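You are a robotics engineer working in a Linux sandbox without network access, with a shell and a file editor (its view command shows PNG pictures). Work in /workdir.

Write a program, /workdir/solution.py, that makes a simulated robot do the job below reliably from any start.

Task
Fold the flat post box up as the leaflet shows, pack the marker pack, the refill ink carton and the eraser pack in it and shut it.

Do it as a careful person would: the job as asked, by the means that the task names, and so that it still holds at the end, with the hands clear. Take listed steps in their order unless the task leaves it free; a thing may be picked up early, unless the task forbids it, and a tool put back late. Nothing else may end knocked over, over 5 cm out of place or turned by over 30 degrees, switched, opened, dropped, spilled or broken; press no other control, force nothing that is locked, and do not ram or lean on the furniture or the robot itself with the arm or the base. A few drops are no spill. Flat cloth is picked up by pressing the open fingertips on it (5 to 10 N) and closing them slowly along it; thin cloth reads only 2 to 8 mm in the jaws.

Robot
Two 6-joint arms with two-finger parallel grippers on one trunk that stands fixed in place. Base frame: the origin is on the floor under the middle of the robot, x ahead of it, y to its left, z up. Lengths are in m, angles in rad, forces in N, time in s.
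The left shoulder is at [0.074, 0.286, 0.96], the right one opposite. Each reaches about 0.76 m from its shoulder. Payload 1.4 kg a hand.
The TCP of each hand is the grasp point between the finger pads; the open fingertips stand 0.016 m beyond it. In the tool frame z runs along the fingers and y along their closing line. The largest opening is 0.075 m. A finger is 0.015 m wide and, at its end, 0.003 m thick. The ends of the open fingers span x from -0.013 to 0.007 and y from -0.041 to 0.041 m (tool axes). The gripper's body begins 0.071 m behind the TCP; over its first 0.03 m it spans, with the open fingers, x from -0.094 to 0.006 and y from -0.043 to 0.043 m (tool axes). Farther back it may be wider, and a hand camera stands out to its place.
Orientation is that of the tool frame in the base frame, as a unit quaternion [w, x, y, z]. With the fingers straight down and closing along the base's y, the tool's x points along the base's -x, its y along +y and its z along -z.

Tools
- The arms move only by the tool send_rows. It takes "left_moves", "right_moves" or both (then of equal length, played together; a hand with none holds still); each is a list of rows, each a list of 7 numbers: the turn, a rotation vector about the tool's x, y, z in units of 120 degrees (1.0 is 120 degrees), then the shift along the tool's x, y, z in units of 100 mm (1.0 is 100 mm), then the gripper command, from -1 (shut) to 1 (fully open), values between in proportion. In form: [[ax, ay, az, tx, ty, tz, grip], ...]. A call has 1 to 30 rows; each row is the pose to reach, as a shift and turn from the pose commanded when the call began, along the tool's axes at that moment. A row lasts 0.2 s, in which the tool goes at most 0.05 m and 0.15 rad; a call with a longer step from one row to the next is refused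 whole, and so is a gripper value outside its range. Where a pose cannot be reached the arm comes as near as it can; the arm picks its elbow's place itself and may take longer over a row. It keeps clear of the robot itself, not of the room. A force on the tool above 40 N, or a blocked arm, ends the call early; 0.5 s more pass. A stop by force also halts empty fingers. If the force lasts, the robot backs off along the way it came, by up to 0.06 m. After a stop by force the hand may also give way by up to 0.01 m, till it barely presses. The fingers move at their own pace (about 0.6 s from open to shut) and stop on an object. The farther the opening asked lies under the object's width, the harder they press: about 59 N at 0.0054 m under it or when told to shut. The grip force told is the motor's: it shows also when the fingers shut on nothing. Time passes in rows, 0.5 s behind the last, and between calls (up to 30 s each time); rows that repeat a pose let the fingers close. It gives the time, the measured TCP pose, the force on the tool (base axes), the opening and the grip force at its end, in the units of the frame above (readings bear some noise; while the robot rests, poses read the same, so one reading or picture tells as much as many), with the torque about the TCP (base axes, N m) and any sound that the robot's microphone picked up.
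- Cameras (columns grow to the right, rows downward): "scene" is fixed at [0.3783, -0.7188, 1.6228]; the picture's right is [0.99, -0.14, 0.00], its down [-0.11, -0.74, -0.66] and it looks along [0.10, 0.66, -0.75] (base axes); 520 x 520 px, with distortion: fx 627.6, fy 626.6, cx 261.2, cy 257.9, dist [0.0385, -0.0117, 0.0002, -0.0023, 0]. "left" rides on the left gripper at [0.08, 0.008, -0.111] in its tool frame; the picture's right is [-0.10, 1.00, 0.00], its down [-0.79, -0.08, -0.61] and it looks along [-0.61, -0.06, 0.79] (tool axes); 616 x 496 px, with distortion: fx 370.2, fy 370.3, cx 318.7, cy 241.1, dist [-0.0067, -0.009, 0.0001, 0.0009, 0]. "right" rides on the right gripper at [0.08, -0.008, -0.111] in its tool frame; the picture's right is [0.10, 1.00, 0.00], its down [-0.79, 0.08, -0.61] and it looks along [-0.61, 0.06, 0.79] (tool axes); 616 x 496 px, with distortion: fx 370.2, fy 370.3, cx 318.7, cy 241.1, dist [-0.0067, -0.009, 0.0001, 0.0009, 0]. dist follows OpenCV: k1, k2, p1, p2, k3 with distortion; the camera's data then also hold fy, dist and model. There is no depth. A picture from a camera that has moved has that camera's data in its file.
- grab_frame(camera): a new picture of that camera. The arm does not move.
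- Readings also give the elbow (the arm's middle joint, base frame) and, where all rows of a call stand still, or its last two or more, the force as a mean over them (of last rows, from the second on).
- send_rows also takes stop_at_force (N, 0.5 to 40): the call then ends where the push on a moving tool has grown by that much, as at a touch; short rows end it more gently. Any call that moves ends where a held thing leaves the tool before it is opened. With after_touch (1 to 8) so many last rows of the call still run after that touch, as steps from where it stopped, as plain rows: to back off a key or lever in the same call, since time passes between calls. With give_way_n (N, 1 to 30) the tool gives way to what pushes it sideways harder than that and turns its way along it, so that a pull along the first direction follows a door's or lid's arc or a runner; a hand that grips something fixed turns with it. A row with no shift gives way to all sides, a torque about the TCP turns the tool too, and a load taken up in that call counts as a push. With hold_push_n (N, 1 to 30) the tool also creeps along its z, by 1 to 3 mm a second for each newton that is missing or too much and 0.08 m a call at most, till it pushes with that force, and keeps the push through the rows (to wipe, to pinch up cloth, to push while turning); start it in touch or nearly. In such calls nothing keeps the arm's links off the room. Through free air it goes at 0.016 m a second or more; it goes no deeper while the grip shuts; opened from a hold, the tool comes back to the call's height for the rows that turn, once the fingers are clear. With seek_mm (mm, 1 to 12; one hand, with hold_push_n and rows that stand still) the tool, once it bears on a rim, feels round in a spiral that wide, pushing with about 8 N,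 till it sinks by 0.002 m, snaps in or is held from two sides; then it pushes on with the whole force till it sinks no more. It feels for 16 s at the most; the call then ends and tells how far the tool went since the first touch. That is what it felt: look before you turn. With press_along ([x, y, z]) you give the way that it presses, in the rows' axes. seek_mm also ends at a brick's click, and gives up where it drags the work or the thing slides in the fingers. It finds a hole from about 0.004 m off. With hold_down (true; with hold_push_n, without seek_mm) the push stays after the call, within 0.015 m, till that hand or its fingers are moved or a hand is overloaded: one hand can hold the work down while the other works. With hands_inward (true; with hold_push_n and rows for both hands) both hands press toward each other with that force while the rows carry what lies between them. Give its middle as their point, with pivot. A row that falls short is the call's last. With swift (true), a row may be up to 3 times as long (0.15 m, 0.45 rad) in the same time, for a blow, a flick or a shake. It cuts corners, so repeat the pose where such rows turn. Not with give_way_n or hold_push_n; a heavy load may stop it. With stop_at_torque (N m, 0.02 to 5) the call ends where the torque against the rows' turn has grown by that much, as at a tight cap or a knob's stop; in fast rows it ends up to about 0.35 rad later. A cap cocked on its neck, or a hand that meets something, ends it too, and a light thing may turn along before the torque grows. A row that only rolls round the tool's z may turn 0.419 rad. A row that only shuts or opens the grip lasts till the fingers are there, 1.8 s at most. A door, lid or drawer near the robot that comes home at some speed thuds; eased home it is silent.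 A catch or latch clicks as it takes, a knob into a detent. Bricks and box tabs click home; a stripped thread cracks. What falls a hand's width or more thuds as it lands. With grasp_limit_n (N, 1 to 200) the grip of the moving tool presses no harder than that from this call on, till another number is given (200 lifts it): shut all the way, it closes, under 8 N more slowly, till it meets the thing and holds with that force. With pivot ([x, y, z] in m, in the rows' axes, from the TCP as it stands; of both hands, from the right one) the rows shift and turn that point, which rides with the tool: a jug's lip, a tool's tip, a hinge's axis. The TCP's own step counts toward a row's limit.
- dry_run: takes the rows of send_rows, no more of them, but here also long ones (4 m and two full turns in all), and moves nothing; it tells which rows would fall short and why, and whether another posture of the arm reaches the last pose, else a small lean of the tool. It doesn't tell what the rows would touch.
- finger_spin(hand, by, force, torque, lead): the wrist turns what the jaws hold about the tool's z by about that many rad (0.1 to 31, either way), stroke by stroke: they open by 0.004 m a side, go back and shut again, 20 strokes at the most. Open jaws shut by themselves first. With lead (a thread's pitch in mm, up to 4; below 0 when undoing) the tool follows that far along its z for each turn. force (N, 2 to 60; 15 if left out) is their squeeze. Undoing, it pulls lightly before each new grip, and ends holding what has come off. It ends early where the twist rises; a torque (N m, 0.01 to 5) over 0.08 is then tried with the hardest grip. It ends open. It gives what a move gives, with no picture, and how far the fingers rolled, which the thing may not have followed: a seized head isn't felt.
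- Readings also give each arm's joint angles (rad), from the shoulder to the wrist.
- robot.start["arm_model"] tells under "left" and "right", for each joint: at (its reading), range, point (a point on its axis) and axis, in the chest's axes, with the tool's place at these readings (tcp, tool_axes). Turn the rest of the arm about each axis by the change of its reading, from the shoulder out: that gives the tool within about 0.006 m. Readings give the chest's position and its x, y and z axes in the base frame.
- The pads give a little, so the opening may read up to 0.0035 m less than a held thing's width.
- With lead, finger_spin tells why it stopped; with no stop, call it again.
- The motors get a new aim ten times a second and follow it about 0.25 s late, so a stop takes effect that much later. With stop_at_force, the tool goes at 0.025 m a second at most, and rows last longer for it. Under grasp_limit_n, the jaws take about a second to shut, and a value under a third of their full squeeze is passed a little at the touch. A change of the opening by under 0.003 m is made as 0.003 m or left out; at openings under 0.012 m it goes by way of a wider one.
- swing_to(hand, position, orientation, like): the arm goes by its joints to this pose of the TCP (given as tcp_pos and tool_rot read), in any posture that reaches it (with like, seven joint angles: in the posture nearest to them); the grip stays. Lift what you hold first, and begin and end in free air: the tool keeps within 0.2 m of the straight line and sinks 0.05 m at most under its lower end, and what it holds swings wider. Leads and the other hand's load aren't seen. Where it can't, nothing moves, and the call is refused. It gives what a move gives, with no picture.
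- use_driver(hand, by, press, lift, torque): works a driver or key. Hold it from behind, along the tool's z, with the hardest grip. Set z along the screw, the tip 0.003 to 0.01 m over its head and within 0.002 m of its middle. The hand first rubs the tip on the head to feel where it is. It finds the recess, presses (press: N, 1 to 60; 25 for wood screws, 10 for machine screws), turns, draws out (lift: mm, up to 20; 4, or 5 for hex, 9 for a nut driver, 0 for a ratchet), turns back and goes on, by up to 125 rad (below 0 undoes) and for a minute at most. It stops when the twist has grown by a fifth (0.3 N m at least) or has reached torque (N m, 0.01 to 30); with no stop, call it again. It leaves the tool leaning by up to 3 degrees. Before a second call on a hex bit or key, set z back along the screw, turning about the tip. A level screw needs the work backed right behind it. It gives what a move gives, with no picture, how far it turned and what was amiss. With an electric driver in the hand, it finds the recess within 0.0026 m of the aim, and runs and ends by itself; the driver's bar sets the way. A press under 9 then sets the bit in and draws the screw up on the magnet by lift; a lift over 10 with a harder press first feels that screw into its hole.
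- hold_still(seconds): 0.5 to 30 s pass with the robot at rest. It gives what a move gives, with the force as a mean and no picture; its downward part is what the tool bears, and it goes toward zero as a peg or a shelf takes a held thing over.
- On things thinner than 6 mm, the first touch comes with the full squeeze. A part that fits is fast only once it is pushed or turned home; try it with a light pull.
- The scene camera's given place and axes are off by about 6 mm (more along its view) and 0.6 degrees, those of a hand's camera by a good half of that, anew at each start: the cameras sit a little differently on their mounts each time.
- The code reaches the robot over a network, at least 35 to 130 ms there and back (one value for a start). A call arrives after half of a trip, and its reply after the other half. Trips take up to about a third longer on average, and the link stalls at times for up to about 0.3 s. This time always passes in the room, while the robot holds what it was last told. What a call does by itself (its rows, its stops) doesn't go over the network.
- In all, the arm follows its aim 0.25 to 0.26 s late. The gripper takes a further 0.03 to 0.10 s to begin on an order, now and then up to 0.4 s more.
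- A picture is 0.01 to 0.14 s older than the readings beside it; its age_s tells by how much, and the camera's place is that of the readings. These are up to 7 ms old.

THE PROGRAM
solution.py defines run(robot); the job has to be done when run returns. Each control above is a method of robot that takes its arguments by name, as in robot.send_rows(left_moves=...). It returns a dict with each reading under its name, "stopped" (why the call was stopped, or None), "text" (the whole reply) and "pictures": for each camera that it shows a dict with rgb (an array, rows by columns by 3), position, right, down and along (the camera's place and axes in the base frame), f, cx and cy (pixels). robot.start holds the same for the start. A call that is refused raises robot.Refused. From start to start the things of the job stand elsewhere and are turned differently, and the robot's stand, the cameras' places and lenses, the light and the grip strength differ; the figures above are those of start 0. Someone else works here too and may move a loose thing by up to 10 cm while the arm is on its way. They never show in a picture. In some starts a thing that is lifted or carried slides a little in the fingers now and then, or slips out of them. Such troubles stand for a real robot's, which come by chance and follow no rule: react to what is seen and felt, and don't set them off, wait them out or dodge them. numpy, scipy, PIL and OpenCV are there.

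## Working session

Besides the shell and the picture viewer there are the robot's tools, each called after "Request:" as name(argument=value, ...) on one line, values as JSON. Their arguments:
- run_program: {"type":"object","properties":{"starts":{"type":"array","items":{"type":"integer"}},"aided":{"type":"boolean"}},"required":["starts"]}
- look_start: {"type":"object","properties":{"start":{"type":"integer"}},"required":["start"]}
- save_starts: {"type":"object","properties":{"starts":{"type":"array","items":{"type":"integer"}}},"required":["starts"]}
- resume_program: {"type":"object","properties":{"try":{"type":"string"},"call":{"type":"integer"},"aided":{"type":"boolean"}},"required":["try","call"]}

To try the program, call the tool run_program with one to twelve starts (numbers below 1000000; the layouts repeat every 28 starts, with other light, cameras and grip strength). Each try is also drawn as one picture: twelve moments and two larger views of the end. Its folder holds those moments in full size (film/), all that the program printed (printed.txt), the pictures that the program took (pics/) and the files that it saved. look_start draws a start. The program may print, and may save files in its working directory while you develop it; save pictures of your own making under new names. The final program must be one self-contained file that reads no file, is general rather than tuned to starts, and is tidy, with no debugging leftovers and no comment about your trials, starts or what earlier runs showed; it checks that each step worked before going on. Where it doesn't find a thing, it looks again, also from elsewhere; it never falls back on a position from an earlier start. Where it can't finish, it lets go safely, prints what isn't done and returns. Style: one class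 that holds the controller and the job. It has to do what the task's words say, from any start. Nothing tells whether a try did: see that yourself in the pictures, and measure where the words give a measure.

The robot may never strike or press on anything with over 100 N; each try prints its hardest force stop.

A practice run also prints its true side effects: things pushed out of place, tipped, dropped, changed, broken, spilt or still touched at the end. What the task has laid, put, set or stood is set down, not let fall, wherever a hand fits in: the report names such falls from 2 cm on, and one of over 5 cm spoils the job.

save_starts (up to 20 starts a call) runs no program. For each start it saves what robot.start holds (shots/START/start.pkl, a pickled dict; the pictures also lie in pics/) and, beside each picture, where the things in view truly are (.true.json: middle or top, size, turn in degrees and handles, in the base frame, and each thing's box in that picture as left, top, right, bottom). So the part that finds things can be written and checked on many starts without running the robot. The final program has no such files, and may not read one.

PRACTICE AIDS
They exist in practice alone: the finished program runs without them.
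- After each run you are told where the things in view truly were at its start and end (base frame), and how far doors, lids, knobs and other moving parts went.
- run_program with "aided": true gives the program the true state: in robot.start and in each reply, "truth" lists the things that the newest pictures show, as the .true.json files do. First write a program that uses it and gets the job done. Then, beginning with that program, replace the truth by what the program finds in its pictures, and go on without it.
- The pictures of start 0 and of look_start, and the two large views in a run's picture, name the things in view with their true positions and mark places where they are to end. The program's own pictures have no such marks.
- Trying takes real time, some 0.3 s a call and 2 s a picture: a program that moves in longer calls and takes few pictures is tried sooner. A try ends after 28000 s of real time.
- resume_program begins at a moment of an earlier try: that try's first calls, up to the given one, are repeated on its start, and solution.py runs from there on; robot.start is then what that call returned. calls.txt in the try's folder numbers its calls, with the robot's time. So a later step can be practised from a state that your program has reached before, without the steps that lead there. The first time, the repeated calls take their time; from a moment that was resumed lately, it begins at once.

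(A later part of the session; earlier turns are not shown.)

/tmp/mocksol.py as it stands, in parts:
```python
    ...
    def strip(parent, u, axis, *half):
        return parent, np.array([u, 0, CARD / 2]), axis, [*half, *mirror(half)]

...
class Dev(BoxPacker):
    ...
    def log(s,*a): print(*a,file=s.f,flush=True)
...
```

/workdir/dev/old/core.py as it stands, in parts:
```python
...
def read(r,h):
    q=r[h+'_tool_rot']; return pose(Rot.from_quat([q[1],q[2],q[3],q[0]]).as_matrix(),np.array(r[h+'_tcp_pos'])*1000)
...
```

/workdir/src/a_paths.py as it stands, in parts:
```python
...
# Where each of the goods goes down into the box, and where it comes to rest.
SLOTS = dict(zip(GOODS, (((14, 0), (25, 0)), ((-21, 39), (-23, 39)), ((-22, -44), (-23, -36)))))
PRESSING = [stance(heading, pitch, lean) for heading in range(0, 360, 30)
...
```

Request:
resume_program(try="106_start36", call=534, aided=true)

```text
start 36: the program ran to its end; ended at 1644 s after 161 calls; force stops 0; side effects: none; picture: runs/112_start36/film.png
truly, at the start (base frame, m): flat post box middle [0.418, 0.266, 0.741], turned -87.0 degrees; marker pack middle [0.47, -0.135, 0.758], turned 133.0 degrees; flat post box inside top [0.42, 0.266, 0.743], turned -87.0 degrees; refill ink carton middle [0.547, -0.094, 0.76], turned 126.0 degrees; eraser pack middle [0.588, -0.019, 0.757], turned 138.0 degrees; flat post box front wall middle [0.333, 0.261, 0.741], turned to -0.0 degrees (shut 90.0, open 0.0); flat post box wall top middle [0.305, 0.259, 0.741], turned to -0.0 degrees (shut 90.0, open 0.0); flat post box inner wall middle [0.278, 0.258, 0.741], turned to -0.0 degrees (shut 90.0, open 0.0); flat post box left front ear middle [0.324, 0.376, 0.741],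 turned to -0.0 degrees (shut 90.0, open 0.0); flat post box left side middle [0.412, 0.381, 0.741], turned to 0.0 degrees (shut 90.0, open 0.0); flat post box back wall middle [0.504, 0.271, 0.741], turned to -0.0 degrees (shut 90.0, open 0.0); flat post box right front ear middle [0.338, 0.145, 0.741], turned to -0.0 degrees (shut 90.0, open 0.0); flat post box right side middle [0.425, 0.15, 0.741], turned to 0.0 degrees (shut 90.0, open 0.0); flat post box left back ear middle [0.497, 0.386, 0.741], turned to 0.0 degrees (shut 90.0, open 0.0); flat post box right back ear middle [0.51, 0.155, 0.741], turned to 0.0 degrees (shut 90.0, open 0.0); flat post box lid middle [0.584, 0.275, 0.741], turned to -0.0 degrees (shut 90.0, open 0.0)
truly, at the end (base frame, m): flat post box middle [0.44, 0.183, 0.741], turned 25.0 degrees; flat post box back wall middle [0.414, 0.24, 0.766], turned to 87.6 degrees (shut 90.0, open 0.0); flat post box left back ear middle [0.357, 0.209, 0.765], turned to 89.4 degrees (shut 90.0, open 0.0); flat post box lid middle [0.437, 0.189, 0.786], turned to 95.8 degrees (shut 90.0, open 0.0); flat post box left lid wing middle [0.36, 0.152, 0.768], turned to 92.3 degrees (shut 90.0, open 0.0)
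truly, parts that move: flat post box front wall turns from 90 (shut) to 0 (open) degrees: -0 at the start, -0 to 90.6 on the way, 89.5 at the end; flat post box wall top turns from 90 (shut) to 0 (open) degrees: -0 at the start, -0 to 80.9 on the way, 80.9 at the end; flat post box inner wall turns from 90 (shut) to 0 (open) degrees: -0 at the start, -0 to 98.2 on the way, 98.1 at the end; flat post box left front ear turns from 90 (shut) to 0 (open) degrees: -0 at the start, -0 to 90.1 on the way, 89.6 at the end; flat post box left side turns from 90 (shut) to 0 (open) degrees: 0 at the start, 0 to 90.4 on the way, 90 at the end; flat post box back wall turns from 90 (shut) to 0 (open) degrees: -0 at the start, -0 to 90.6 on the way, 87.6 at the end; flat post box right front ear turns from 90 (shut) to 0 (open) degrees: -0 at the start, -0 to 90.1 on the way, 89.6 at the end; flat post box right side turns from 90 (shut) to 0 (open) degrees: 0 at the start, 0 to 89.8 on the way, 89.8 at the end
```

```bash
cd /workdir; python dev/final.py; cut -c1-200 runs/112_start36/log.txt
```

```text
2109 lines 120
resumed 106_start36 534
536 spot eraser l FAILED in [-15. -40.  24.] 1 23
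537 spot eraser s [ 10. -10.  14.] in [-15. -40.  24.] 1 23
way eraser pack left [ 0.  -0.1 -1. ]
539 look l 0.73  [ 6. -2. -0.] 
540 == eraser pack
542 spot eraser l [ 3. -0. -3.] in [-15. -40.  24.] 1 23
544 spot eraser l [ 7. -2.  4.] in [-15. -40.  24.] 1 23
547 reach [-0.  -1.6  0.2] [-0.   1.7  3.5] [427. 250. 148.] 
550 look l 0.74  [ 6. -2. -0.] 
off [0. 0. 0.]
552 lower l [-27.  -36.1   7.7] F [2 0 4] w33/11N [427. 250. 148.] 
554 REFIND
556 look s 0.82  [ 7. -3.  0.] 
558 look l 0.69  [ 6. -3. -0.] 
558 spot marker l [ 5. -2. -0.] in [36. 10. 12.] 1 0
558 spot refill l [ 4. -2.  0.] in [-16.  21.  14.] 3 0
558 spot eraser l [14. -7. 16.] in [-20. -36.  25.] 0 26
560 spot eraser l [10. -4. 12.] in [-20. -36.  25.] 0 26
way eraser pack left [ 0.  -0.4 -0.9]
562 look l 0.71  [ 6. -3. -0.] 
563 == eraser pack
565 spot eraser l [ 2.  0. -4.] in [-20. -36.  25.] 0 26
567 spot eraser l [ 9. -2.  8.] in [-20. -36.  25.] 0 26
569 spot eraser l [ 3. -2. -5.] in [-20. -36.  25.] 0 26
572 reach [-0.9 -1.8 -0.9] [-0.4  0.2  5.2] [429. 248. 148.] 
575 look l 0.64  [ 6. -2. -0.] 
off [0. 0. 0.]
577 lower l [-26.1 -33.7   7.8] F [-1 -1  5] w33/12N [430. 248. 148.] 
579 REFIND
581 look s 0.83  [ 6. -3. -0.] 
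583 look l 0.69  [ 5. -3. -0.] 
583 spot marker l [ 4. -2.  0.] in [37.  9. 12.] 0 0
583 spot refill l [ 4. -2. -1.] in [-15.  21.  14.] 3 0
583 spot eraser l [13. -7. 15.] in [-17. -35.  25.] 0 26
585 spot eraser l [10. -4. 12.] in [-17. -35.  25.] 0 26
way eraser pack left [ 0.   0.1 -1. ]
587 look l 0.54  [ 5. -3. -0.] 
588 == eraser pack
590 spot eraser l [ 2. -7.  4.] in [-17. -35.  25.] 0 26
592 spot eraser l [ 2. -8.  3.] in [-17. -35.  25.] 0 26
595 reach [ 0.9  1.2 -1.2] [-0.8  2.   4.4] [434. 246. 148.] lbe=88
598 look l 0.53  [ 5. -2. -0.] 
off [0. 0. 0.]
600 lower l [-25.7 -36.1   6.2] F [-4 -2  3] w33/11N [434. 246. 148.] 
602 REFIND
605 look s 0.85  [ 6. -3. -0.] 
607 look l 0.68  [ 5. -3. -0.] 
607 spot marker l [ 4. -2.  0.] in [37. 10. 12.] 1 0
607 spot refill l [ 4. -2. -0.] in [-16.  21.  14.] 1 0
607 spot eraser l [12. -6. 10.] in [-19. -44.  23.] 0 21
carry to [440. 192. 111.] left 16 0 
609 look l 0.56  [ 5. -3. -0.] 
613 look l 0.59  [ 4. -1.  0.] 
way lid left [-0.6 -0.  -0.8] [-55.5  40. ] [ 0.6 -0.5 -0.6]
616 look r 0.53  [ 4. -1.  0.] 
620 look l 0.57  [ 1. -1. -1.] 
621 == shut
631 half l [32.2 39.4 76.5] F [5 1 1] w0/44N r [-59.5  33.7  53.9] F [-6  6 18] w7/0N [435. 197. 112.] back=91 lbe=90 rbe=90 lid=47
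634 slide l [17.7 39.3 83.3] F [ 2  3 -1] w0/43N [435. 197. 112.] lid=53
636 slid l [18.4 39.4 82.7] F [ 0 -2  3] w0/43N r [-60.8  33.6  53.5] F [-3  2 17] w7/0N [435. 197. 112.] 
box slid [435.4 195.2 111. ]
639 look r 0.67  [ 2. -2. -0.] lid=53(53) flap=55(57)
642 touch r [-29.7  50.9 120.9] F [ 2 -4  4] w55/0N [435. 197. 112.] flap=64
644 catch r [-33.2  51.5 102.5] F [ 2 -2  4] w55/0N [434. 198. 112.] lid=61 flap=73
647 fence l [100.   40.3  11.6] F [ 4 -3 20] w74/0N r [-33.3  51.7 101.4] F [-1  0  4] w55/0N [434. 198. 112.] 
657 tuck r [-18.6  56.9  59. ] F [-1 -4  4] w56/3N [433. 195. 109.] back=86 lid=82 lw=92 flap=111
659 hop r [-43.2  49.8  74.1] F [ 5 -6  0] w66/0N [440. 183. 115.] lid=93 flap=86
663 home r [-47.6  55.7  49.7] F [-1  4 10] w66/0N [440. 183. 115.] lid=96 flap=84
669 spot marker l FAILED
669 spot refill l FAILED in [-16.  23.  14.] 0 0
669 spot eraser l FAILED
669 REFIND
671 look s 0.00 FAILED [-3. 11. -3.] back=88(88) lid=96?(96) flap=84 lw=92(92) rw=92
673 look l 0.76  [ 2. -2. -0.] back=87(88) lid=95(96) flap=80?(84) lw=93(92) rw=92(90)
is_shut True
673 REFIND
675 look s 0.76  [14. -2. -0.] back=25?(88) lid=35?(96) flap=55? lw=92(92) rw=92
677 look l 0.75  [ 2. -2. -0.] back=87(88) lid=95(96) flap=80?(84) lw=92(92) rw=92
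680 look r 0.77  [ 2. -1. -0.] flap=81?(84)
681 == press again
685 home r [-68.8  60.4  49. ] F [ 0  2 11] w66/0N [440. 183. 115.] rw=90
690 spot marker l FAILED
690 spot refill l FAILED
690 spot eraser l FAILED
690 REFIND
692 look s 0.00 FAILED [ 2. -1. -0.] back=88(88) lid=96?(96) flap=84 lw=92(92) rw=92
694 look l 0.80  [ 2. -2. -0.] back=86(88) lid=96(96) flap=84(84) lw=94(92) rw=92
is_shut True
The box is folded, packed and shut.
```

```bash
cd /workdir; cat > /tmp/t_rest.py <<'E'
import glob,re,numpy as np
R={'refill':[], 'eraser':[], 'marker':[]}
for f in sorted(glob.glob('/workdir/runs/10[3-9]*/log.txt')):
    cur=None
    for l in open(f):
        m=re.search(r'== (refill|eraser|marker)',l)
        if m: cur=m[1]; low=None; off=None
        if l.startswith('off'): off=l[4:].strip()
        m=re.search(r'lower . \[(.*?)\]',l)
        if m: low=[float(x) for x in m[1].split()]
        m=re.search(r'spot (\w+) .* in \[(.*?)\] (\S+) (\S+)',l)
        if m and m[1]==cur and low: R[cur].append((*[float(x) for x in m[2].split()],float(m[3]),float(m[4]),*low,f.split('/')[-2],off)); cur=None
for k,v in R.items():
    a=np.array([x[:8] for x in v]); print(k,len(v),'mean',a.mean(0).round(1),'sd',a.std(0).round(1)); print('  v',sorted(a[:,1].astype(int).tolist()))
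    for x in v:
        if x[4]>3 or abs(x[1]-np.median(a[:,1]))>10: print('    ',x)
E
python /tmp/t_rest.py
```

```text
refill 41 mean [-19.7  39.2  14.   -0.3   0.  -22.8  41.1   9.9] sd [1.8 5.  0.  0.9 0.  6.2 5.6 3.5]
  v [20, 32, 34, 34, 34, 36, 36, 36, 36, 37, 37, 37, 38, 38, 38, 38, 38, 39, 39, 39, 39, 39, 39, 40, 40, 40, 40, 40, 41, 41, 42, 42, 42, 42, 43, 44, 44, 44, 45, 50, 53]
     (-19.0, 50.0, 14.0, -1.0, 0.0, -22.9, 38.2, 8.2, '106_start36', None)
     (-22.0, 53.0, 14.0, 1.0, 0.0, -26.6, 31.9, 11.9, '106_start36', None)
     (-18.0, 20.0, 14.0, 2.0, 0.0, -22.8, 37.9, 10.0, '106_start36', None)
eraser 39 mean [-19.5 -36.4  11.3   0.3   0.6 -21.7 -35.3  11.7] sd [2.4 5.4 2.1 1.3 3.6 5.3 9.  4.2]
  v [-52, -48, -47, -43, -43, -43, -41, -40, -39, -39, -38, -38, -38, -38, -37, -37, -37, -36, -36, -35, -35, -35, -35, -35, -34, -34, -34, -34, -34, -33, -33, -32, -32, -31, -31, -30, -29, -27, -26]
     (-17.0, -52.0, 11.0, 3.0, 0.0, -16.0, -54.4, 16.3, '105_start29', None)
     (-21.0, -48.0, 11.0, 0.0, 0.0, -19.3, -33.4, 16.5, '105_start33', None)
     (-15.0, -40.0, 24.0, 1.0, 23.0, -29.4, -46.2, 21.8, '106_start36', None)
     (-20.0, -47.0, 11.0, -2.0, 0.0, -29.9, -49.8, 16.8, '109_start56', '[ 0. -8.  0.]')
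marker 40 mean [24.6  2.8 12.  -0.5  0.  23.7  4.5  9.1] sd [3.1 3.8 0.  0.6 0.  7.  6.5 2.8]
  v [-7, -4, -4, -3, -3, -2, -1, 0, 1, 1, 1, 2, 2, 2, 2, 2, 3, 3, 3, 4, 4, 4, 4, 4, 4, 4, 4, 4, 4, 5, 5, 5, 6, 6, 6, 6, 6, 8, 9, 14]
     (26.0, -7.0, 12.0, 0.0, 0.0, 23.3, -4.4, 7.3, '104_start23', None)
```

```bash
cd /workdir; sed -i 's/((-22, -44), (-23, -36))/((-22, -48), (-23, -36))/' src/a_paths.py; grep -n "^SLOTS" src/a_paths.py; python dev/final.py; python -c "
import ast;ast.parse(open('solution.py').read())"; grep -c "self.log\|self.tell" solution.py; cp solution.py bak/clean3.py; rm -rf bak/src19; cp -r src bak/src19; md5sum solution.py
```

```text
22:SLOTS = dict(zip(GOODS, (((14, 0), (25, 0)), ((-21, 39), (-23, 39)), ((-22, -48), (-23, -36)))))
2109 lines 120
0
f4490af9b32632e2d7b4f1cec6cdbe63  solution.py
```

Request:
run_program(starts=[73,74,75,76,77,80,81,82,83,85,86,87])

```text
start 73: the program ran to its end; ended at 1436 s after 526 calls; force stops 0; side effects: none; picture: runs/113_start73/film.png
truly, at the start (base frame, m): flat post box middle [0.445, 0.265, 0.741], turned 20.0 degrees; marker pack middle [0.58, -0.141, 0.758], turned -110.0 degrees; flat post box inside top [0.445, 0.266, 0.743], turned 20.0 degrees; refill ink carton middle [0.508, -0.091, 0.76], turned -117.0 degrees; eraser pack middle [0.423, -0.09, 0.757], turned -105.0 degrees; flat post box left side middle [0.337, 0.226, 0.741], turned to 0.0 degrees (shut 90.0, open 0.0); flat post box left front ear middle [0.366, 0.143, 0.741], turned to -0.0 degrees (shut 90.0, open 0.0); flat post box front wall middle [0.474, 0.184, 0.741], turned to -0.0 degrees (shut 90.0, open 0.0); flat post box wall top middle [0.484, 0.158, 0.741], turned to -0.0 degrees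 (shut 90.0, open 0.0); flat post box left back ear middle [0.308, 0.306, 0.741], turned to 0.0 degrees (shut 90.0, open 0.0); flat post box inner wall middle [0.493, 0.133, 0.741], turned to -0.0 degrees (shut 90.0, open 0.0); flat post box back wall middle [0.417, 0.345, 0.741], turned to -0.0 degrees (shut 90.0, open 0.0); flat post box right side middle [0.554, 0.304, 0.741], turned to 0.0 degrees (shut 90.0, open 0.0); flat post box left lid wing middle [0.29, 0.389, 0.741], turned to 0.0 degrees (shut 90.0, open 0.0); flat post box right front ear middle [0.584, 0.221, 0.741], turned to -0.0 degrees (shut 90.0, open 0.0); flat post box lid middle [0.389, 0.421, 0.741], turned to -0.0 degrees (shut 90.0, open 0.0)
truly, at the end (base frame, m): flat post box middle [0.328, 0.124, 0.741], turned 9.0 degrees; flat post box inside top [0.328, 0.126, 0.743], turned 9.0 degrees; flat post box back wall middle [0.318, 0.186, 0.766], turned to 87.6 degrees (shut 90.0, open 0.0); flat post box left back ear middle [0.255, 0.172, 0.766], turned to 89.4 degrees (shut 90.0, open 0.0); flat post box lid middle [0.327, 0.131, 0.786], turned to 95.7 degrees (shut 90.0, open 0.0)
truly, parts that move: flat post box left side turns from 90 (shut) to 0 (open) degrees: 0 at the start, 0 to 160.3 on the way, 89.9 at the end; flat post box left front ear turns from 90 (shut) to 0 (open) degrees: -0 at the start, -76.5 to 153.4 on the way, 89.6 at the end; flat post box front wall turns from 90 (shut) to 0 (open) degrees: -0 at the start, -4.1 to 90.6 on the way, 89.5 at the end; flat post box wall top turns from 90 (shut) to 0 (open) degrees: -0 at the start, -0.1 to 97.4 on the way, 81.6 at the end; flat post box left back ear turns from 90 (shut) to 0 (open) degrees: 0 at the start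, -76.5 to 161.9 on the way, 89.4 at the end; flat post box inner wall turns from 90 (shut) to 0 (open) degrees: -0 at the start, -0 to 109.8 on the way, 97.5 at the end; flat post box back wall turns from 90 (shut) to 0 (open) degrees: -0 at the start, -1.6 to 90.6 on the way, 87.6 at the end; flat post box right side turns from 90 (shut) to 0 (open) degrees: 0 at the start, 0 to 159.7 on the way, 90.1 at the end
The box is folded, packed and shut.

start 74: the program ran to its end; ended at 1385 s after 564 calls; force stops 1, the hardest at 44 N; side effects: none; picture: runs/113_start74/film.png
truly, at the start (base frame, m): flat post box middle [0.444, 0.151, 0.741], turned -106.0 degrees; marker pack middle [0.45, -0.158, 0.758], turned 37.0 degrees; flat post box inside top [0.446, 0.151, 0.743], turned -106.0 degrees; refill ink carton middle [0.483, -0.239, 0.76], turned 30.0 degrees; eraser pack middle [0.553, -0.287, 0.757], turned 42.0 degrees; flat post box right front ear middle [0.328, 0.064, 0.741], turned to -0.0 degrees (shut 90.0, open 0.0); flat post box wall top middle [0.335, 0.182, 0.741], turned to -0.0 degrees (shut 90.0, open 0.0); flat post box front wall middle [0.361, 0.175, 0.741], turned to -0.0 degrees (shut 90.0, open 0.0); flat post box inner wall middle [0.309, 0.19, 0.741], turned to -0.0 degrees (shut 90.0, open 0.0); flat post box right side middle [0.412, 0.04, 0.741], turned to 0.0 degrees (shut 90.0, open 0.0); flat post box right back ear middle [0.494, 0.017, 0.741], turned to 0.0 degrees (shut 90.0, open 0.0); flat post box left front ear middle [0.392, 0.286, 0.741], turned to -0.0 degrees (shut 90.0, open 0.0); flat post box back wall middle [0.526, 0.128, 0.741], turned to -0.0 degrees (shut 90.0, open 0.0);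 flat post box left side middle [0.476, 0.263, 0.741], turned to 0.0 degrees (shut 90.0, open 0.0); flat post box right lid wing middle [0.578, 0.004, 0.741], turned to 0.0 degrees (shut 90.0, open 0.0); flat post box left back ear middle [0.558, 0.239, 0.741], turned to 0.0 degrees (shut 90.0, open 0.0)
truly, at the end (base frame, m): flat post box middle [0.467, 0.052, 0.741], turned 21.0 degrees; flat post box inside top [0.466, 0.053, 0.743], turned 21.0 degrees; goods work board middle [0.499, -0.228, 0.744], turned 35.0 degrees
truly, parts that move: flat post box right front ear turns from 90 (shut) to 0 (open) degrees: -0 at the start, -36.3 to 161.7 on the way, 89.6 at the end; flat post box wall top turns from 90 (shut) to 0 (open) degrees: -0 at the start, -0.4 to 96.4 on the way, 80.4 at the end; flat post box front wall turns from 90 (shut) to 0 (open) degrees: -0 at the start, -0.8 to 90.6 on the way, 89.5 at the end; flat post box inner wall turns from 90 (shut) to 0 (open) degrees: -0 at the start, -0.3 to 105.4 on the way, 98.7 at the end; flat post box right side turns from 90 (shut) to 0 (open) degrees: 0 at the start, 0 to 149.1 on the way, 89.8 at the end; flat post box right back ear turns from 90 (shut) to 0 (open) degrees: 0 at the start, -36.2 to 153.7 on the way, 89.4 at the end; flat post box left front ear turns from 90 (shut) to 0 (open) degrees: -0 at the start, -76.6 to 152.3 on the way, 89.6 at the end; flat post box back wall turns from 90 (shut) to 0 (open) degrees: -0 at the start, -3.3 to 90.6 on the way, 87.6 at the end
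The box is folded, packed and shut.

start 75: the program ran to its end; ended at 1535 s after 619 calls; force stops 0; side effects: none; picture: runs/113_start75/film.png
truly, at the start (base frame, m): flat post box middle [0.343, 0.117, 0.741], turned -79.0 degrees; marker pack middle [0.497, -0.094, 0.758], turned -15.0 degrees; flat post box inside top [0.344, 0.118, 0.743], turned -79.0 degrees; refill ink carton middle [0.453, -0.169, 0.76], turned -22.0 degrees; eraser pack middle [0.457, -0.254, 0.757], turned -10.0 degrees; flat post box front wall middle [0.258, 0.101, 0.741], turned to -0.0 degrees (shut 90.0, open 0.0); flat post box wall top middle [0.231, 0.096, 0.741], turned to -0.0 degrees (shut 90.0, open 0.0); goods work board middle [0.472, -0.175, 0.744], turned -17.0 degrees; flat post box inner wall middle [0.205, 0.091, 0.741], turned to -0.0 degrees (shut 90.0, open 0.0); flat post box right front ear middle [0.278, -0.013, 0.741], turned to -0.0 degrees (shut 90.0, open 0.0); flat post box right side middle [0.364, 0.004, 0.741], turned to 0.0 degrees (shut 90.0, open 0.0); flat post box left front ear middle [0.235, 0.214, 0.741], turned to -0.0 degrees (shut 90.0, open 0.0); flat post box left side middle [0.321, 0.231, 0.741], turned to 0.0 degrees (shut 90.0, open 0.0); flat post box back wall middle [0.427, 0.133, 0.741], turned to -0.0 degrees (shut 90.0, open 0.0); flat post box right back ear middle [0.448, 0.02, 0.741], turned to 0.0 degrees (shut 90.0, open 0.0); flat post box left back ear middle [0.405, 0.247, 0.741], turned to 0.0 degrees (shut 90.0, open 0.0)
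truly, at the end (base frame, m): flat post box middle [0.34, 0.087, 0.741], turned -36.0 degrees; flat post box inside top [0.341, 0.088, 0.743], turned -36.0 degrees; flat post box left back ear middle [0.322, 0.172, 0.766], turned to 89.4 degrees (shut 90.0, open 0.0); flat post box left lid wing middle [0.274, 0.142, 0.768], turned to 93.4 degrees (shut 90.0, open 0.0); flat post box left side middle [0.266, 0.141, 0.766], turned to 89.8 degrees (shut 90.0, open 0.0)
truly, parts that move: flat post box front wall turns from 90 (shut) to 0 (open) degrees: -0 at the start, -3.9 to 91 on the way, 89.4 at the end; flat post box wall top turns from 90 (shut) to 0 (open) degrees: -0 at the start, -0.2 to 98 on the way, 86.9 at the end; flat post box inner wall turns from 90 (shut) to 0 (open) degrees: -0 at the start, -0 to 109.8 on the way, 92.3 at the end; flat post box right front ear turns from 90 (shut) to 0 (open) degrees: -0 at the start, -17.2 to 161.8 on the way, 89.6 at the end; flat post box right side turns from 90 (shut) to 0 (open) degrees: 0 at the start, 0 to 142.3 on the way, 90.2 at the end; flat post box left front ear turns from 90 (shut) to 0 (open) degrees: -0 at the start, -75.5 to 152.3 on the way, 89.8 at the end; flat post box left side turns from 90 (shut) to 0 (open) degrees: 0 at the start, 0 to 160 on the way, 89.8 at the end; flat post box back wall turns from 90 (shut) to 0 (open) degrees: -0 at the start, -1 to 90.6 on the way, 87.6 at the end
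The box is folded, packed and shut.

start 76: the program ran to its end; ended at 2290 s after 870 calls; force stops 0; side effects: none; picture: runs/113_start76/film.png
truly, at the start (base frame, m): flat post box middle [0.442, 0.228, 0.741], turned 9.0 degrees; marker pack middle [0.444, -0.106, 0.758], turned -14.0 degrees; flat post box inside top [0.441, 0.23, 0.743], turned 9.0 degrees; refill ink carton middle [0.402, -0.183, 0.76], turned -21.0 degrees; eraser pack middle [0.409, -0.268, 0.757], turned -9.0 degrees; goods work board middle [0.421, -0.188, 0.744], turned -16.0 degrees; flat post box left front ear middle [0.342, 0.123, 0.741], turned to -0.0 degrees (shut 90.0, open 0.0); flat post box left side middle [0.327, 0.209, 0.741], turned to 0.0 degrees (shut 90.0, open 0.0); flat post box front wall middle [0.456, 0.143, 0.741], turned to -0.0 degrees (shut 90.0, open 0.0); flat post box wall top middle [0.46, 0.116, 0.741], turned to -0.0 degrees (shut 90.0, open 0.0); flat post box inner wall middle [0.464, 0.09, 0.741], turned to -0.0 degrees (shut 90.0, open 0.0); flat post box left back ear middle [0.314, 0.293, 0.741], turned to 0.0 degrees (shut 90.0, open 0.0); flat post box back wall middle [0.428, 0.312, 0.741], turned to -0.0 degrees (shut 90.0, open 0.0); flat post box left lid wing middle [0.311, 0.378, 0.741], turned to 0.0 degrees (shut 90.0, open 0.0); flat post box right front ear middle [0.57, 0.16, 0.741], turned to -0.0 degrees (shut 90.0, open 0.0); flat post box right side middle [0.556, 0.247, 0.741], turned to 0.0 degrees (shut 90.0, open 0.0)
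truly, at the end (base frame, m): flat post box middle [0.386, 0.065, 0.741], turned -3.0 degrees; goods work board middle [0.426, -0.203, 0.744], turned -14.0 degrees
truly, parts that move: flat post box left front ear turns from 90 (shut) to 0 (open) degrees: -0 at the start, -20.2 to 162.6 on the way, 89.6 at the end; flat post box left side turns from 90 (shut) to 0 (open) degrees: 0 at the start, 0 to 143.4 on the way, 91.6 at the end; flat post box front wall turns from 90 (shut) to 0 (open) degrees: -0 at the start, -0.9 to 90.7 on the way, 89.4 at the end; flat post box wall top turns from 90 (shut) to 0 (open) degrees: -0 at the start, -0.1 to 97.7 on the way, 83.1 at the end; flat post box inner wall turns from 90 (shut) to 0 (open) degrees: -0 at the start, -0 to 109.7 on the way, 96.1 at the end; flat post box left back ear turns from 90 (shut) to 0 (open) degrees: 0 at the start, -20.2 to 162.1 on the way, 89.5 at the end; flat post box back wall turns from 90 (shut) to 0 (open) degrees: -0 at the start, -2.3 to 90.4 on the way, 86.7 at the end; flat post box left lid wing turns from 90 (shut) to 0 (open) degrees: 0 at the start, 0 to 172 on the way, 97.4 at the end
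Stopped: the lid does not stay shut. Not done: shutting the box.

start 77: the program ran to its end; ended at 578 s after 209 calls; force stops 0; side effects: none; picture: runs/113_start77/film.png
truly, at the start (base frame, m): flat post box middle [0.452, 0.276, 0.741], turned -82.0 degrees; marker pack middle [0.333, -0.051, 0.758], turned 105.0 degrees; flat post box inside top [0.454, 0.276, 0.743], turned -82.0 degrees; refill ink carton middle [0.42, -0.051, 0.76], turned 98.0 degrees; eraser pack middle [0.492, -0.005, 0.757], turned 110.0 degrees; flat post box inner wall middle [0.313, 0.257, 0.741], turned to -0.0 degrees (shut 90.0, open 0.0); flat post box wall top middle [0.34, 0.261, 0.741], turned to -0.0 degrees (shut 90.0, open 0.0); flat post box front wall middle [0.367, 0.265, 0.741], turned to -0.0 degrees (shut 90.0, open 0.0); flat post box left front ear middle [0.35, 0.379, 0.741], turned to -0.0 degrees (shut 90.0, open 0.0); flat post box right front ear middle [0.381, 0.15, 0.741], turned to -0.0 degrees (shut 90.0, open 0.0); flat post box left side middle [0.436, 0.391, 0.741], turned to 0.0 degrees (shut 90.0, open 0.0); flat post box right side middle [0.468, 0.162, 0.741], turned to 0.0 degrees (shut 90.0, open 0.0); flat post box back wall middle [0.537, 0.288, 0.741], turned to -0.0 degrees (shut 90.0, open 0.0); flat post box left back ear middle [0.521, 0.402, 0.741], turned to 0.0 degrees (shut 90.0, open 0.0); flat post box right back ear middle [0.552, 0.173, 0.741], turned to 0.0 degrees (shut 90.0, open 0.0); goods work board middle [0.416, -0.032, 0.744], turned 103.0 degrees
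truly, at the end (base frame, m): flat post box middle [0.424, 0.204, 0.742], turned -67.0 degrees; marker pack middle [0.333, -0.051, 0.758], turned 105.0 degrees; flat post box inside top [0.426, 0.205, 0.743], turned -67.0 degrees; eraser pack middle [0.492, -0.005, 0.757], turned 110.0 degrees; flat post box left side middle [0.389, 0.289, 0.766], turned to 90.0 degrees (shut 90.0, open 0.0); flat post box left front ear middle [0.341, 0.237, 0.766], turned to 77.8 degrees (shut 90.0, open 0.0); flat post box left back ear middle [0.452, 0.286, 0.765], turned to 91.8 degrees (shut 90.0, open 0.0); flat post box left lid wing middle [0.54, 0.366, 0.742], turned to 0.1 degrees (shut 90.0, open 0.0); flat post box front wall middle [0.345, 0.171, 0.742], turned to 1.1 degrees (shut 90.0, open 0.0); flat post box wall top middle [0.32, 0.16, 0.743], turned to 13.3 degrees (shut 90.0, open 0.0); flat post box inner wall middle [0.296, 0.15, 0.75], turned to -0.4 degrees (shut 90.0, open 0.0); flat post box back wall middle [0.503, 0.237, 0.742], turned to 0.0 degrees (shut 90.0, open 0.0)
truly, parts that move: flat post box inner wall turns from 90 (shut) to 0 (open) degrees: -0 at the start, -0.5 to 14 on the way, -0.4 at the end; flat post box wall top turns from 90 (shut) to 0 (open) degrees: -0 at the start, -0.5 to 37 on the way, 13.3 at the end; flat post box front wall turns from 90 (shut) to 0 (open) degrees: -0 at the start, -2.3 to 17.2 on the way, 1.1 at the end; flat post box left front ear turns from 90 (shut) to 0 (open) degrees: -0 at the start, -75.7 to 139.8 on the way, 77.8 at the end; flat post box right front ear turns from 90 (shut) to 0 (open) degrees: -0 at the start, -57.5 to 161 on the way, 84.5 at the end; flat post box left side turns from 90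 (shut) to 0 (open) degrees: 0 at the start, 0 to 160 on the way, 90 at the end; flat post box right side turns from 90 (shut) to 0 (open) degrees: 0 at the start, 0 to 155 on the way, 89.3 at the end; flat post box back wall turns from 90 (shut) to 0 (open) degrees: -0 at the start, -1.8 to 2.5 on the way, 0 at the end
Stopped: found no place where the arms reach the front. Not done: folding the walls, folding the lid's flap and wings, checking the back ears, packing the goods, shutting the box.

start 80: the program ran to its end; ended at 1583 s after 591 calls; force stops 0; side effects: none; picture: runs/113_start80/film.png
truly, at the start (base frame, m): flat post box middle [0.499, 0.282, 0.741], turned 41.0 degrees; marker pack middle [0.576, -0.173, 0.758], turned 163.0 degrees; flat post box inside top [0.498, 0.284, 0.743], turned 41.0 degrees; refill ink carton middle [0.622, -0.099, 0.76], turned 156.0 degrees; eraser pack middle [0.619, -0.013, 0.757], turned 168.0 degrees; flat post box left back ear middle [0.356, 0.271, 0.741], turned to 0.0 degrees (shut 90.0, open 0.0); flat post box left side middle [0.412, 0.207, 0.741], turned to 0.0 degrees (shut 90.0, open 0.0); flat post box left lid wing middle [0.31, 0.342, 0.741], turned to 0.0 degrees (shut 90.0, open 0.0); flat post box left front ear middle [0.47, 0.141, 0.741], turned to -0.0 degrees (shut 90.0, open 0.0); flat post box back wall middle [0.443, 0.347, 0.741], turned to -0.0 degrees (shut 90.0, open 0.0); flat post box lid middle [0.39, 0.408, 0.741], turned to -0.0 degrees (shut 90.0, open 0.0); flat post box front wall middle [0.556, 0.218, 0.741], turned to -0.0 degrees (shut 90.0, open 0.0); flat post box wall top middle [0.574, 0.197, 0.741], turned to -0.0 degrees (shut 90.0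, open 0.0); flat post box lid flap middle [0.341, 0.465, 0.741], turned to 0.0 degrees (shut 90.0, open 0.0); flat post box inner wall middle [0.591, 0.177, 0.741], turned to -0.0 degrees (shut 90.0, open 0.0); flat post box right back ear middle [0.531, 0.423, 0.741], turned to 0.0 degrees (shut 90.0, open 0.0)
truly, at the end (base frame, m): flat post box inside top [0.53, 0.082, 0.743], turned 159.0 degrees
truly, parts that move: flat post box left back ear turns from 90 (shut) to 0 (open) degrees: 0 at the start, -73.4 to 163.3 on the way, 89.4 at the end; flat post box left side turns from 90 (shut) to 0 (open) degrees: 0 at the start, 0 to 159.3 on the way, 89.8 at the end; flat post box left lid wing turns from 90 (shut) to 0 (open) degrees: 0 at the start, 0 to 172 on the way, 99.1 at the end; flat post box left front ear turns from 90 (shut) to 0 (open) degrees: -0 at the start, -73.4 to 158.6 on the way, 89.6 at the end; flat post box back wall turns from 90 (shut) to 0 (open) degrees: -0 at the start, -1.4 to 90.6 on the way, 87.6 at the end; flat post box lid turns from 90 (shut) to 0 (open) degrees: -0 at the start, -0.1 to 95.8 on the way, 95.7 at the end; flat post box front wall turns from 90 (shut) to 0 (open) degrees: -0 at the start, -1.7 to 90.8 on the way, 89.5 at the end; flat post box wall top turns from 90 (shut) to 0 (open) degrees: -0 at the start, -0.1 to 97.8 on the way, 79.4 at the end
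The box is folded, packed and shut.

start 81: the program ran to its end; ended at 1368 s after 538 calls; force stops 0; side effects: none; picture: runs/113_start81/film.png
truly, at the start (base frame, m): flat post box middle [0.441, 0.153, 0.741], turned -29.0 degrees; marker pack middle [0.462, -0.258, 0.758], turned 179.0 degrees; flat post box inside top [0.442, 0.155, 0.743], turned -29.0 degrees; refill ink carton middle [0.487, -0.174, 0.76], turned 172.0 degrees; eraser pack middle [0.462, -0.092, 0.757], turned -176.0 degrees; flat post box left front ear middle [0.298, 0.132, 0.741], turned to -0.0 degrees (shut 90.0, open 0.0); flat post box inner wall middle [0.374, 0.03, 0.741], turned to -0.0 degrees (shut 90.0, open 0.0); flat post box wall top middle [0.387, 0.054, 0.741], turned to -0.0 degrees (shut 90.0, open 0.0); flat post box front wall middle [0.4, 0.078, 0.741], turned to -0.0 degrees (shut 90.0, open 0.0); flat post box left side middle [0.34, 0.209, 0.741], turned to 0.0 degrees (shut 90.0, open 0.0); flat post box left back ear middle [0.381, 0.284, 0.741], turned to 0.0 degrees (shut 90.0, open 0.0); flat post box right front ear middle [0.5, 0.021, 0.741], turned to -0.0 degrees (shut 90.0, open 0.0); flat post box back wall middle [0.482, 0.228, 0.741], turned to -0.0 degrees (shut 90.0, open 0.0); flat post box right side middle [0.542, 0.097, 0.741], turned to 0.0 degrees (shut 90.0, open 0.0); flat post box left lid wing middle [0.431, 0.352, 0.741], turned to 0.0 degrees (shut 90.0, open 0.0); goods work board middle [0.467, -0.173, 0.744], turned 177.0 degrees
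truly, at the end (base frame, m): flat post box middle [0.461, 0.07, 0.741], turned 17.0 degrees; flat post box inside top [0.461, 0.071, 0.743], turned 17.0 degrees
truly, parts that move: flat post box left front ear turns from 90 (shut) to 0 (open) degrees: -0 at the start, -76.1 to 157.5 on the way, 89.6 at the end; flat post box inner wall turns from 90 (shut) to 0 (open) degrees: -0 at the start, -0 to 109 on the way, 97.2 at the end; flat post box wall top turns from 90 (shut) to 0 (open) degrees: -0 at the start, -0.1 to 97.9 on the way, 81.8 at the end; flat post box front wall turns from 90 (shut) to 0 (open) degrees: -0 at the start, -2.9 to 90.7 on the way, 89.5 at the end; flat post box left side turns from 90 (shut) to 0 (open) degrees: 0 at the start, 0 to 160.2 on the way, 89.8 at the end; flat post box left back ear turns from 90 (shut) to 0 (open) degrees: 0 at the start, -76.1 to 163.1 on the way, 89.4 at the end; flat post box right front ear turns from 90 (shut) to 0 (open) degrees: -0 at the start, -22.8 to 160.7 on the way, 89.6 at the end; flat post box back wall turns from 90 (shut) to 0 (open) degrees: -0 at the start, -2.9 to 90.6 on the way, 87.6 at the end
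The box is folded, packed and shut.

start 82: the program ran to its end; ended at 1445 s after 557 calls; force stops 0; side effects: none; picture: runs/113_start82/film.png
truly, at the start (base frame, m): flat post box middle [0.272, 0.238, 0.741], turned -95.0 degrees; marker pack middle [0.349, -0.038, 0.758], turned 39.0 degrees; flat post box inside top [0.274, 0.238, 0.743], turned -95.0 degrees; refill ink carton middle [0.384, -0.118, 0.76], turned 32.0 degrees; eraser pack middle [0.456, -0.164, 0.757], turned 44.0 degrees; goods work board middle [0.4, -0.106, 0.744], turned 37.0 degrees; flat post box right side middle [0.262, 0.123, 0.741], turned to 0.0 degrees (shut 90.0, open 0.0); flat post box right back ear middle [0.347, 0.115, 0.741], turned to 0.0 degrees (shut 90.0, open 0.0); flat post box back wall middle [0.358, 0.23, 0.741], turned to -0.0 degrees (shut 90.0, open 0.0); flat post box right front ear middle [0.175, 0.131, 0.741], turned to -0.0 degrees (shut 90.0, open 0.0); flat post box right lid wing middle [0.431, 0.118, 0.741], turned to 0.0 degrees (shut 90.0, open 0.0); flat post box front wall middle [0.187, 0.246, 0.741], turned to -0.0 degrees (shut 90.0, open 0.0); flat post box lid middle [0.438, 0.223, 0.741], turned to -0.0 degrees (shut 90.0, open 0.0); flat post box wall top middle [0.16, 0.248, 0.741], turned to -0.0 degrees (shut 90.0, open 0.0); flat post box inner wall middle [0.133, 0.251, 0.741], turned to -0.0 degrees (shut 90.0, open 0.0); flat post box left side middle [0.283, 0.353, 0.741], turned to 0.0 degrees (shut 90.0, open 0.0)
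truly, at the end (base frame, m): flat post box back wall middle [0.382, 0.203, 0.766], turned to 87.6 degrees (shut 90.0, open 0.0); flat post box left back ear middle [0.321, 0.184, 0.765], turned to 89.4 degrees (shut 90.0, open 0.0); flat post box lid middle [0.396, 0.149, 0.786], turned to 95.8 degrees (shut 90.0, open 0.0)
truly, parts that move: flat post box right side turns from 90 (shut) to 0 (open) degrees: 0 at the start, 0 to 160.1 on the way, 89.8 at the end; flat post box right back ear turns from 90 (shut) to 0 (open) degrees: 0 at the start, -76 to 158.4 on the way, 89.4 at the end; flat post box back wall turns from 90 (shut) to 0 (open) degrees: -0 at the start, -1.2 to 90.6 on the way, 87.6 at the end; flat post box right front ear turns from 90 (shut) to 0 (open) degrees: -0 at the start, -76.1 to 162.6 on the way, 89.6 at the end; flat post box right lid wing turns from 90 (shut) to 0 (open) degrees: 0 at the start, 0 to 172 on the way, 93.1 at the end; flat post box front wall turns from 90 (shut) to 0 (open) degrees: -0 at the start, -2.9 to 90.6 on the way, 89.5 at the end; flat post box lid turns from 90 (shut) to 0 (open) degrees: -0 at the start, -0.1 to 95.8 on the way, 95.8 at the end; flat post box wall top turns from 90 (shut) to 0 (open) degrees: -0 at the start, -0.2 to 97.7 on the way, 81.9 at the end
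The box is folded, packed and shut.

start 83: the program ran to its end; ended at 1375 s after 541 calls; force stops 0; side effects: none; picture: runs/113_start83/film.png
truly, at the start (base frame, m): flat post box middle [0.379, 0.197, 0.741], turned -73.0 degrees; marker pack middle [0.54, -0.141, 0.758], turned -73.0 degrees; flat post box inside top [0.381, 0.197, 0.743], turned -73.0 degrees; refill ink carton middle [0.453, -0.143, 0.76], turned -80.0 degrees; eraser pack middle [0.383, -0.192, 0.757], turned -68.0 degrees; flat post box front wall middle [0.297, 0.172, 0.741], turned to -0.0 degrees (shut 90.0, open 0.0); flat post box wall top middle [0.271, 0.164, 0.741], turned to -0.0 degrees (shut 90.0, open 0.0); flat post box inner wall middle [0.245, 0.157, 0.741], turned to -0.0 degrees (shut 90.0, open 0.0); flat post box back wall middle [0.461, 0.222, 0.741], turned to -0.0 degrees (shut 90.0, open 0.0); flat post box right side middle [0.412, 0.086, 0.741], turned to 0.0 degrees (shut 90.0, open 0.0); flat post box left side middle [0.346, 0.308, 0.741], turned to 0.0 degrees (shut 90.0, open 0.0); flat post box right front ear middle [0.329, 0.061, 0.741], turned to -0.0 degrees (shut 90.0, open 0.0); flat post box left front ear middle [0.262, 0.282, 0.741], turned to -0.0 degrees (shut 90.0, open 0.0); flat post box right back ear middle [0.494, 0.111, 0.741], turned to 0.0 degrees (shut 90.0, open 0.0); flat post box left back ear middle [0.428, 0.332, 0.741], turned to 0.0 degrees (shut 90.0, open 0.0); flat post box lid middle [0.538, 0.245, 0.741], turned to -0.0 degrees (shut 90.0, open 0.0)
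truly, at the end (base frame, m): flat post box middle [0.408, 0.063, 0.741], turned 8.0 degrees
truly, parts that move: flat post box front wall turns from 90 (shut) to 0 (open) degrees: -0 at the start, -0.9 to 90.6 on the way, 89.5 at the end; flat post box wall top turns from 90 (shut) to 0 (open) degrees: -0 at the start, -0.1 to 97.2 on the way, 81.4 at the end; flat post box inner wall turns from 90 (shut) to 0 (open) degrees: -0 at the start, -0.1 to 110.6 on the way, 97.7 at the end; flat post box back wall turns from 90 (shut) to 0 (open) degrees: -0 at the start, -1.2 to 90.6 on the way, 87.6 at the end; flat post box right side turns from 90 (shut) to 0 (open) degrees: 0 at the start, 0 to 149.8 on the way, 89.8 at the end; flat post box left side turns from 90 (shut) to 0 (open) degrees: 0 at the start, 0 to 160.1 on the way, 89.8 at the end; flat post box right front ear turns from 90 (shut) to 0 (open) degrees: -0 at the start, -39.8 to 161.4 on the way, 89.6 at the end; flat post box left front ear turns from 90 (shut) to 0 (open) degrees: -0 at the start, -75.8 to 151.7 on the way, 89.6 at the end
The box is folded, packed and shut.

start 85: the program ran to its end; ended at 1310 s after 522 calls; force stops 0; side effects: none; picture: runs/113_start85/film.png
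truly, at the start (base frame, m): flat post box middle [0.452, 0.174, 0.741], turned -29.0 degrees; marker pack middle [0.534, -0.295, 0.758], turned 175.0 degrees; flat post box inside top [0.453, 0.175, 0.743], turned -29.0 degrees; refill ink carton middle [0.565, -0.213, 0.76], turned 168.0 degrees; eraser pack middle [0.545, -0.13, 0.757], turned 180.0 degrees; flat post box left front ear middle [0.309, 0.153, 0.741], turned to -0.0 degrees (shut 90.0, open 0.0); flat post box left side middle [0.351, 0.23, 0.741], turned to 0.0 degrees (shut 90.0, open 0.0); flat post box front wall middle [0.41, 0.099, 0.741], turned to -0.0 degrees (shut 90.0, open 0.0); flat post box wall top middle [0.397, 0.075, 0.741], turned to -0.0 degrees (shut 90.0, open 0.0); flat post box inner wall middle [0.384, 0.051, 0.741], turned to -0.0 degrees (shut 90.0, open 0.0); flat post box left back ear middle [0.392, 0.304, 0.741], turned to 0.0 degrees (shut 90.0, open 0.0); flat post box back wall middle [0.494, 0.249, 0.741], turned to -0.0 degrees (shut 90.0, open 0.0); flat post box right front ear middle [0.511, 0.041, 0.741], turned to -0.0 degrees (shut 90.0, open 0.0); flat post box right side middle [0.553, 0.118, 0.741], turned to 0.0 degrees (shut 90.0, open 0.0); flat post box left lid wing middle [0.442, 0.372, 0.741], turned to 0.0 degrees (shut 90.0, open 0.0); flat post box lid middle [0.533, 0.319, 0.741], turned to -0.0 degrees (shut 90.0, open 0.0)
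truly, at the end (base frame, m): flat post box middle [0.419, 0.045, 0.741], turned 10.0 degrees; flat post box inside top [0.419, 0.047, 0.743], turned 10.0 degrees
truly, parts that move: flat post box left front ear turns from 90 (shut) to 0 (open) degrees: -0 at the start, -74.9 to 163 on the way, 89.6 at the end; flat post box left side turns from 90 (shut) to 0 (open) degrees: 0 at the start, 0 to 159.8 on the way, 90 at the end; flat post box front wall turns from 90 (shut) to 0 (open) degrees: -0 at the start, -1 to 91.1 on the way, 89.6 at the end; flat post box wall top turns from 90 (shut) to 0 (open) degrees: -0 at the start, -0.1 to 96.5 on the way, 78 at the end; flat post box inner wall turns from 90 (shut) to 0 (open) degrees: -0 at the start, -0.1 to 109 on the way, 101.1 at the end; flat post box left back ear turns from 90 (shut) to 0 (open) degrees: 0 at the start, -74.9 to 161.1 on the way, 89.4 at the end; flat post box back wall turns from 90 (shut) to 0 (open) degrees: -0 at the start, -1.8 to 90.6 on the way, 87.6 at the end; flat post box right front ear turns from 90 (shut) to 0 (open) degrees: -0 at the start, -8.2 to 162.1 on the way, 89.6 at the end
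The box is folded, packed and shut.

start 86: the program ran to its end; ended at 1410 s after 559 calls; force stops 0; side effects: none; picture: runs/113_start86/film.png
truly, at the start (base frame, m): flat post box middle [0.295, 0.134, 0.741], turned -70.0 degrees; marker pack middle [0.338, -0.248, 0.758], turned 128.0 degrees; flat post box inside top [0.297, 0.134, 0.743], turned -70.0 degrees; refill ink carton middle [0.418, -0.214, 0.76], turned 121.0 degrees; eraser pack middle [0.465, -0.143, 0.757], turned 133.0 degrees; flat post box front wall middle [0.215, 0.105, 0.741], turned to -0.0 degrees (shut 90.0, open 0.0); flat post box wall top middle [0.189, 0.095, 0.741], turned to -0.0 degrees (shut 90.0, open 0.0); flat post box inner wall middle [0.164, 0.086, 0.741], turned to -0.0 degrees (shut 90.0, open 0.0); goods work board middle [0.407, -0.198, 0.744], turned 126.0 degrees; flat post box right front ear middle [0.253, -0.005, 0.741], turned to -0.0 degrees (shut 90.0, open 0.0); flat post box right side middle [0.335, 0.025, 0.741], turned to 0.0 degrees (shut 90.0, open 0.0); flat post box left front ear middle [0.174, 0.213, 0.741], turned to -0.0 degrees (shut 90.0, open 0.0); flat post box left side middle [0.256, 0.243, 0.741], turned to 0.0 degrees (shut 90.0, open 0.0); flat post box back wall middle [0.376, 0.163, 0.741], turned to -0.0 degrees (shut 90.0, open 0.0); flat post box right back ear middle [0.415, 0.054, 0.741], turned to 0.0 degrees (shut 90.0, open 0.0); flat post box left back ear middle [0.336, 0.271, 0.741], turned to 0.0 degrees (shut 90.0, open 0.0)
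truly, at the end (base frame, m): flat post box middle [0.429, 0.053, 0.741], turned 13.0 degrees; flat post box inside top [0.429, 0.055, 0.743], turned 13.0 degrees; goods work board middle [0.407, -0.198, 0.744], turned 126.0 degrees
truly, parts that move: flat post box front wall turns from 90 (shut) to 0 (open) degrees: -0 at the start, -1 to 90.9 on the way, 89.4 at the end; flat post box wall top turns from 90 (shut) to 0 (open) degrees: -0 at the start, -0.1 to 97.6 on the way, 82.6 at the end; flat post box inner wall turns from 90 (shut) to 0 (open) degrees: -0 at the start, -0 to 109.1 on the way, 96.5 at the end; flat post box right front ear turns from 90 (shut) to 0 (open) degrees: -0 at the start, -27.4 to 162 on the way, 89.6 at the end; flat post box right side turns from 90 (shut) to 0 (open) degrees: 0 at the start, 0 to 146.1 on the way, 90 at the end; flat post box left front ear turns from 90 (shut) to 0 (open) degrees: -0 at the start, -10.2 to 155.4 on the way, 89.6 at the end; flat post box left side turns from 90 (shut) to 0 (open) degrees: 0 at the start, 0 to 139.3 on the way, 90.1 at the end; flat post box back wall turns from 90 (shut) to 0 (open) degrees: -0 at the start, -0.9 to 90.6 on the way, 87.6 at the end
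The box is folded, packed and shut.

start 87: the program ran to its end; ended at 1296 s after 517 calls; force stops 0; side effects: none; picture: runs/113_start87/film.png
truly, at the start (base frame, m): flat post box middle [0.338, 0.033, 0.741], turned -58.0 degrees; marker pack middle [0.539, -0.243, 0.758], turned -72.0 degrees; flat post box inside top [0.339, 0.033, 0.743], turned -58.0 degrees; refill ink carton middle [0.452, -0.248, 0.76], turned -79.0 degrees; eraser pack middle [0.384, -0.299, 0.757], turned -67.0 degrees; flat post box front wall middle [0.265, -0.013, 0.741], turned to -0.0 degrees (shut 90.0, open 0.0); flat post box wall top middle [0.242, -0.028, 0.741], turned to -0.0 degrees (shut 90.0, open 0.0); goods work board middle [0.458, -0.267, 0.744], turned -74.0 degrees; flat post box inner wall middle [0.219, -0.042, 0.741], turned to -0.0 degrees (shut 90.0, open 0.0); flat post box left front ear middle [0.202, 0.084, 0.741], turned to -0.0 degrees (shut 90.0, open 0.0); flat post box left side middle [0.276, 0.13, 0.741], turned to 0.0 degrees (shut 90.0, open 0.0); flat post box right front ear middle [0.325, -0.112, 0.741], turned to -0.0 degrees (shut 90.0, open 0.0); flat post box back wall middle [0.41, 0.078, 0.741], turned to -0.0 degrees (shut 90.0, open 0.0); flat post box right side middle [0.399, -0.065, 0.741], turned to 0.0 degrees (shut 90.0, open 0.0); flat post box left back ear middle [0.348, 0.176, 0.741], turned to 0.0 degrees (shut 90.0, open 0.0); flat post box right back ear middle [0.471, -0.02, 0.741], turned to 0.0 degrees (shut 90.0, open 0.0)
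truly, at the end (base frame, m): flat post box middle [0.41, -0.043, 0.741], turned 10.0 degrees; marker pack middle [0.399, -0.016, 0.752], turned 10.0 degrees; flat post box inside top [0.409, -0.041, 0.743], turned 10.0 degrees; refill ink carton middle [0.372, -0.071, 0.754], turned -171.0 degrees; eraser pack middle [0.447, -0.059, 0.751], turned 9.0 degrees; goods work board middle [0.458, -0.267, 0.744], turned -74.0 degrees
truly, parts that move: flat post box front wall turns from 90 (shut) to 0 (open) degrees: -0 at the start, -3.6 to 90.6 on the way, 89.5 at the end; flat post box wall top turns from 90 (shut) to 0 (open) degrees: -0 at the start, -0.2 to 96.8 on the way, 79.4 at the end; flat post box inner wall turns from 90 (shut) to 0 (open) degrees: -0 at the start, -0 to 111.5 on the way, 99.7 at the end; flat post box left front ear turns from 90 (shut) to 0 (open) degrees: -0 at the start, -75.1 to 153.2 on the way, 89.6 at the end; flat post box left side turns from 90 (shut) to 0 (open) degrees: 0 at the start, 0 to 159.8 on the way, 89.8 at the end; flat post box right front ear turns from 90 (shut) to 0 (open) degrees: -0 at the start, -76.4 to 163.1 on the way, 89.6 at the end; flat post box back wall turns from 90 (shut) to 0 (open) degrees: -0 at the start, -1 to 90.6 on the way, 87.6 at the end; flat post box right side turns from 90 (shut) to 0 (open) degrees: 0 at the start, 0 to 160.3 on the way, 90.6 at the end
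The box is folded, packed and shut.
```

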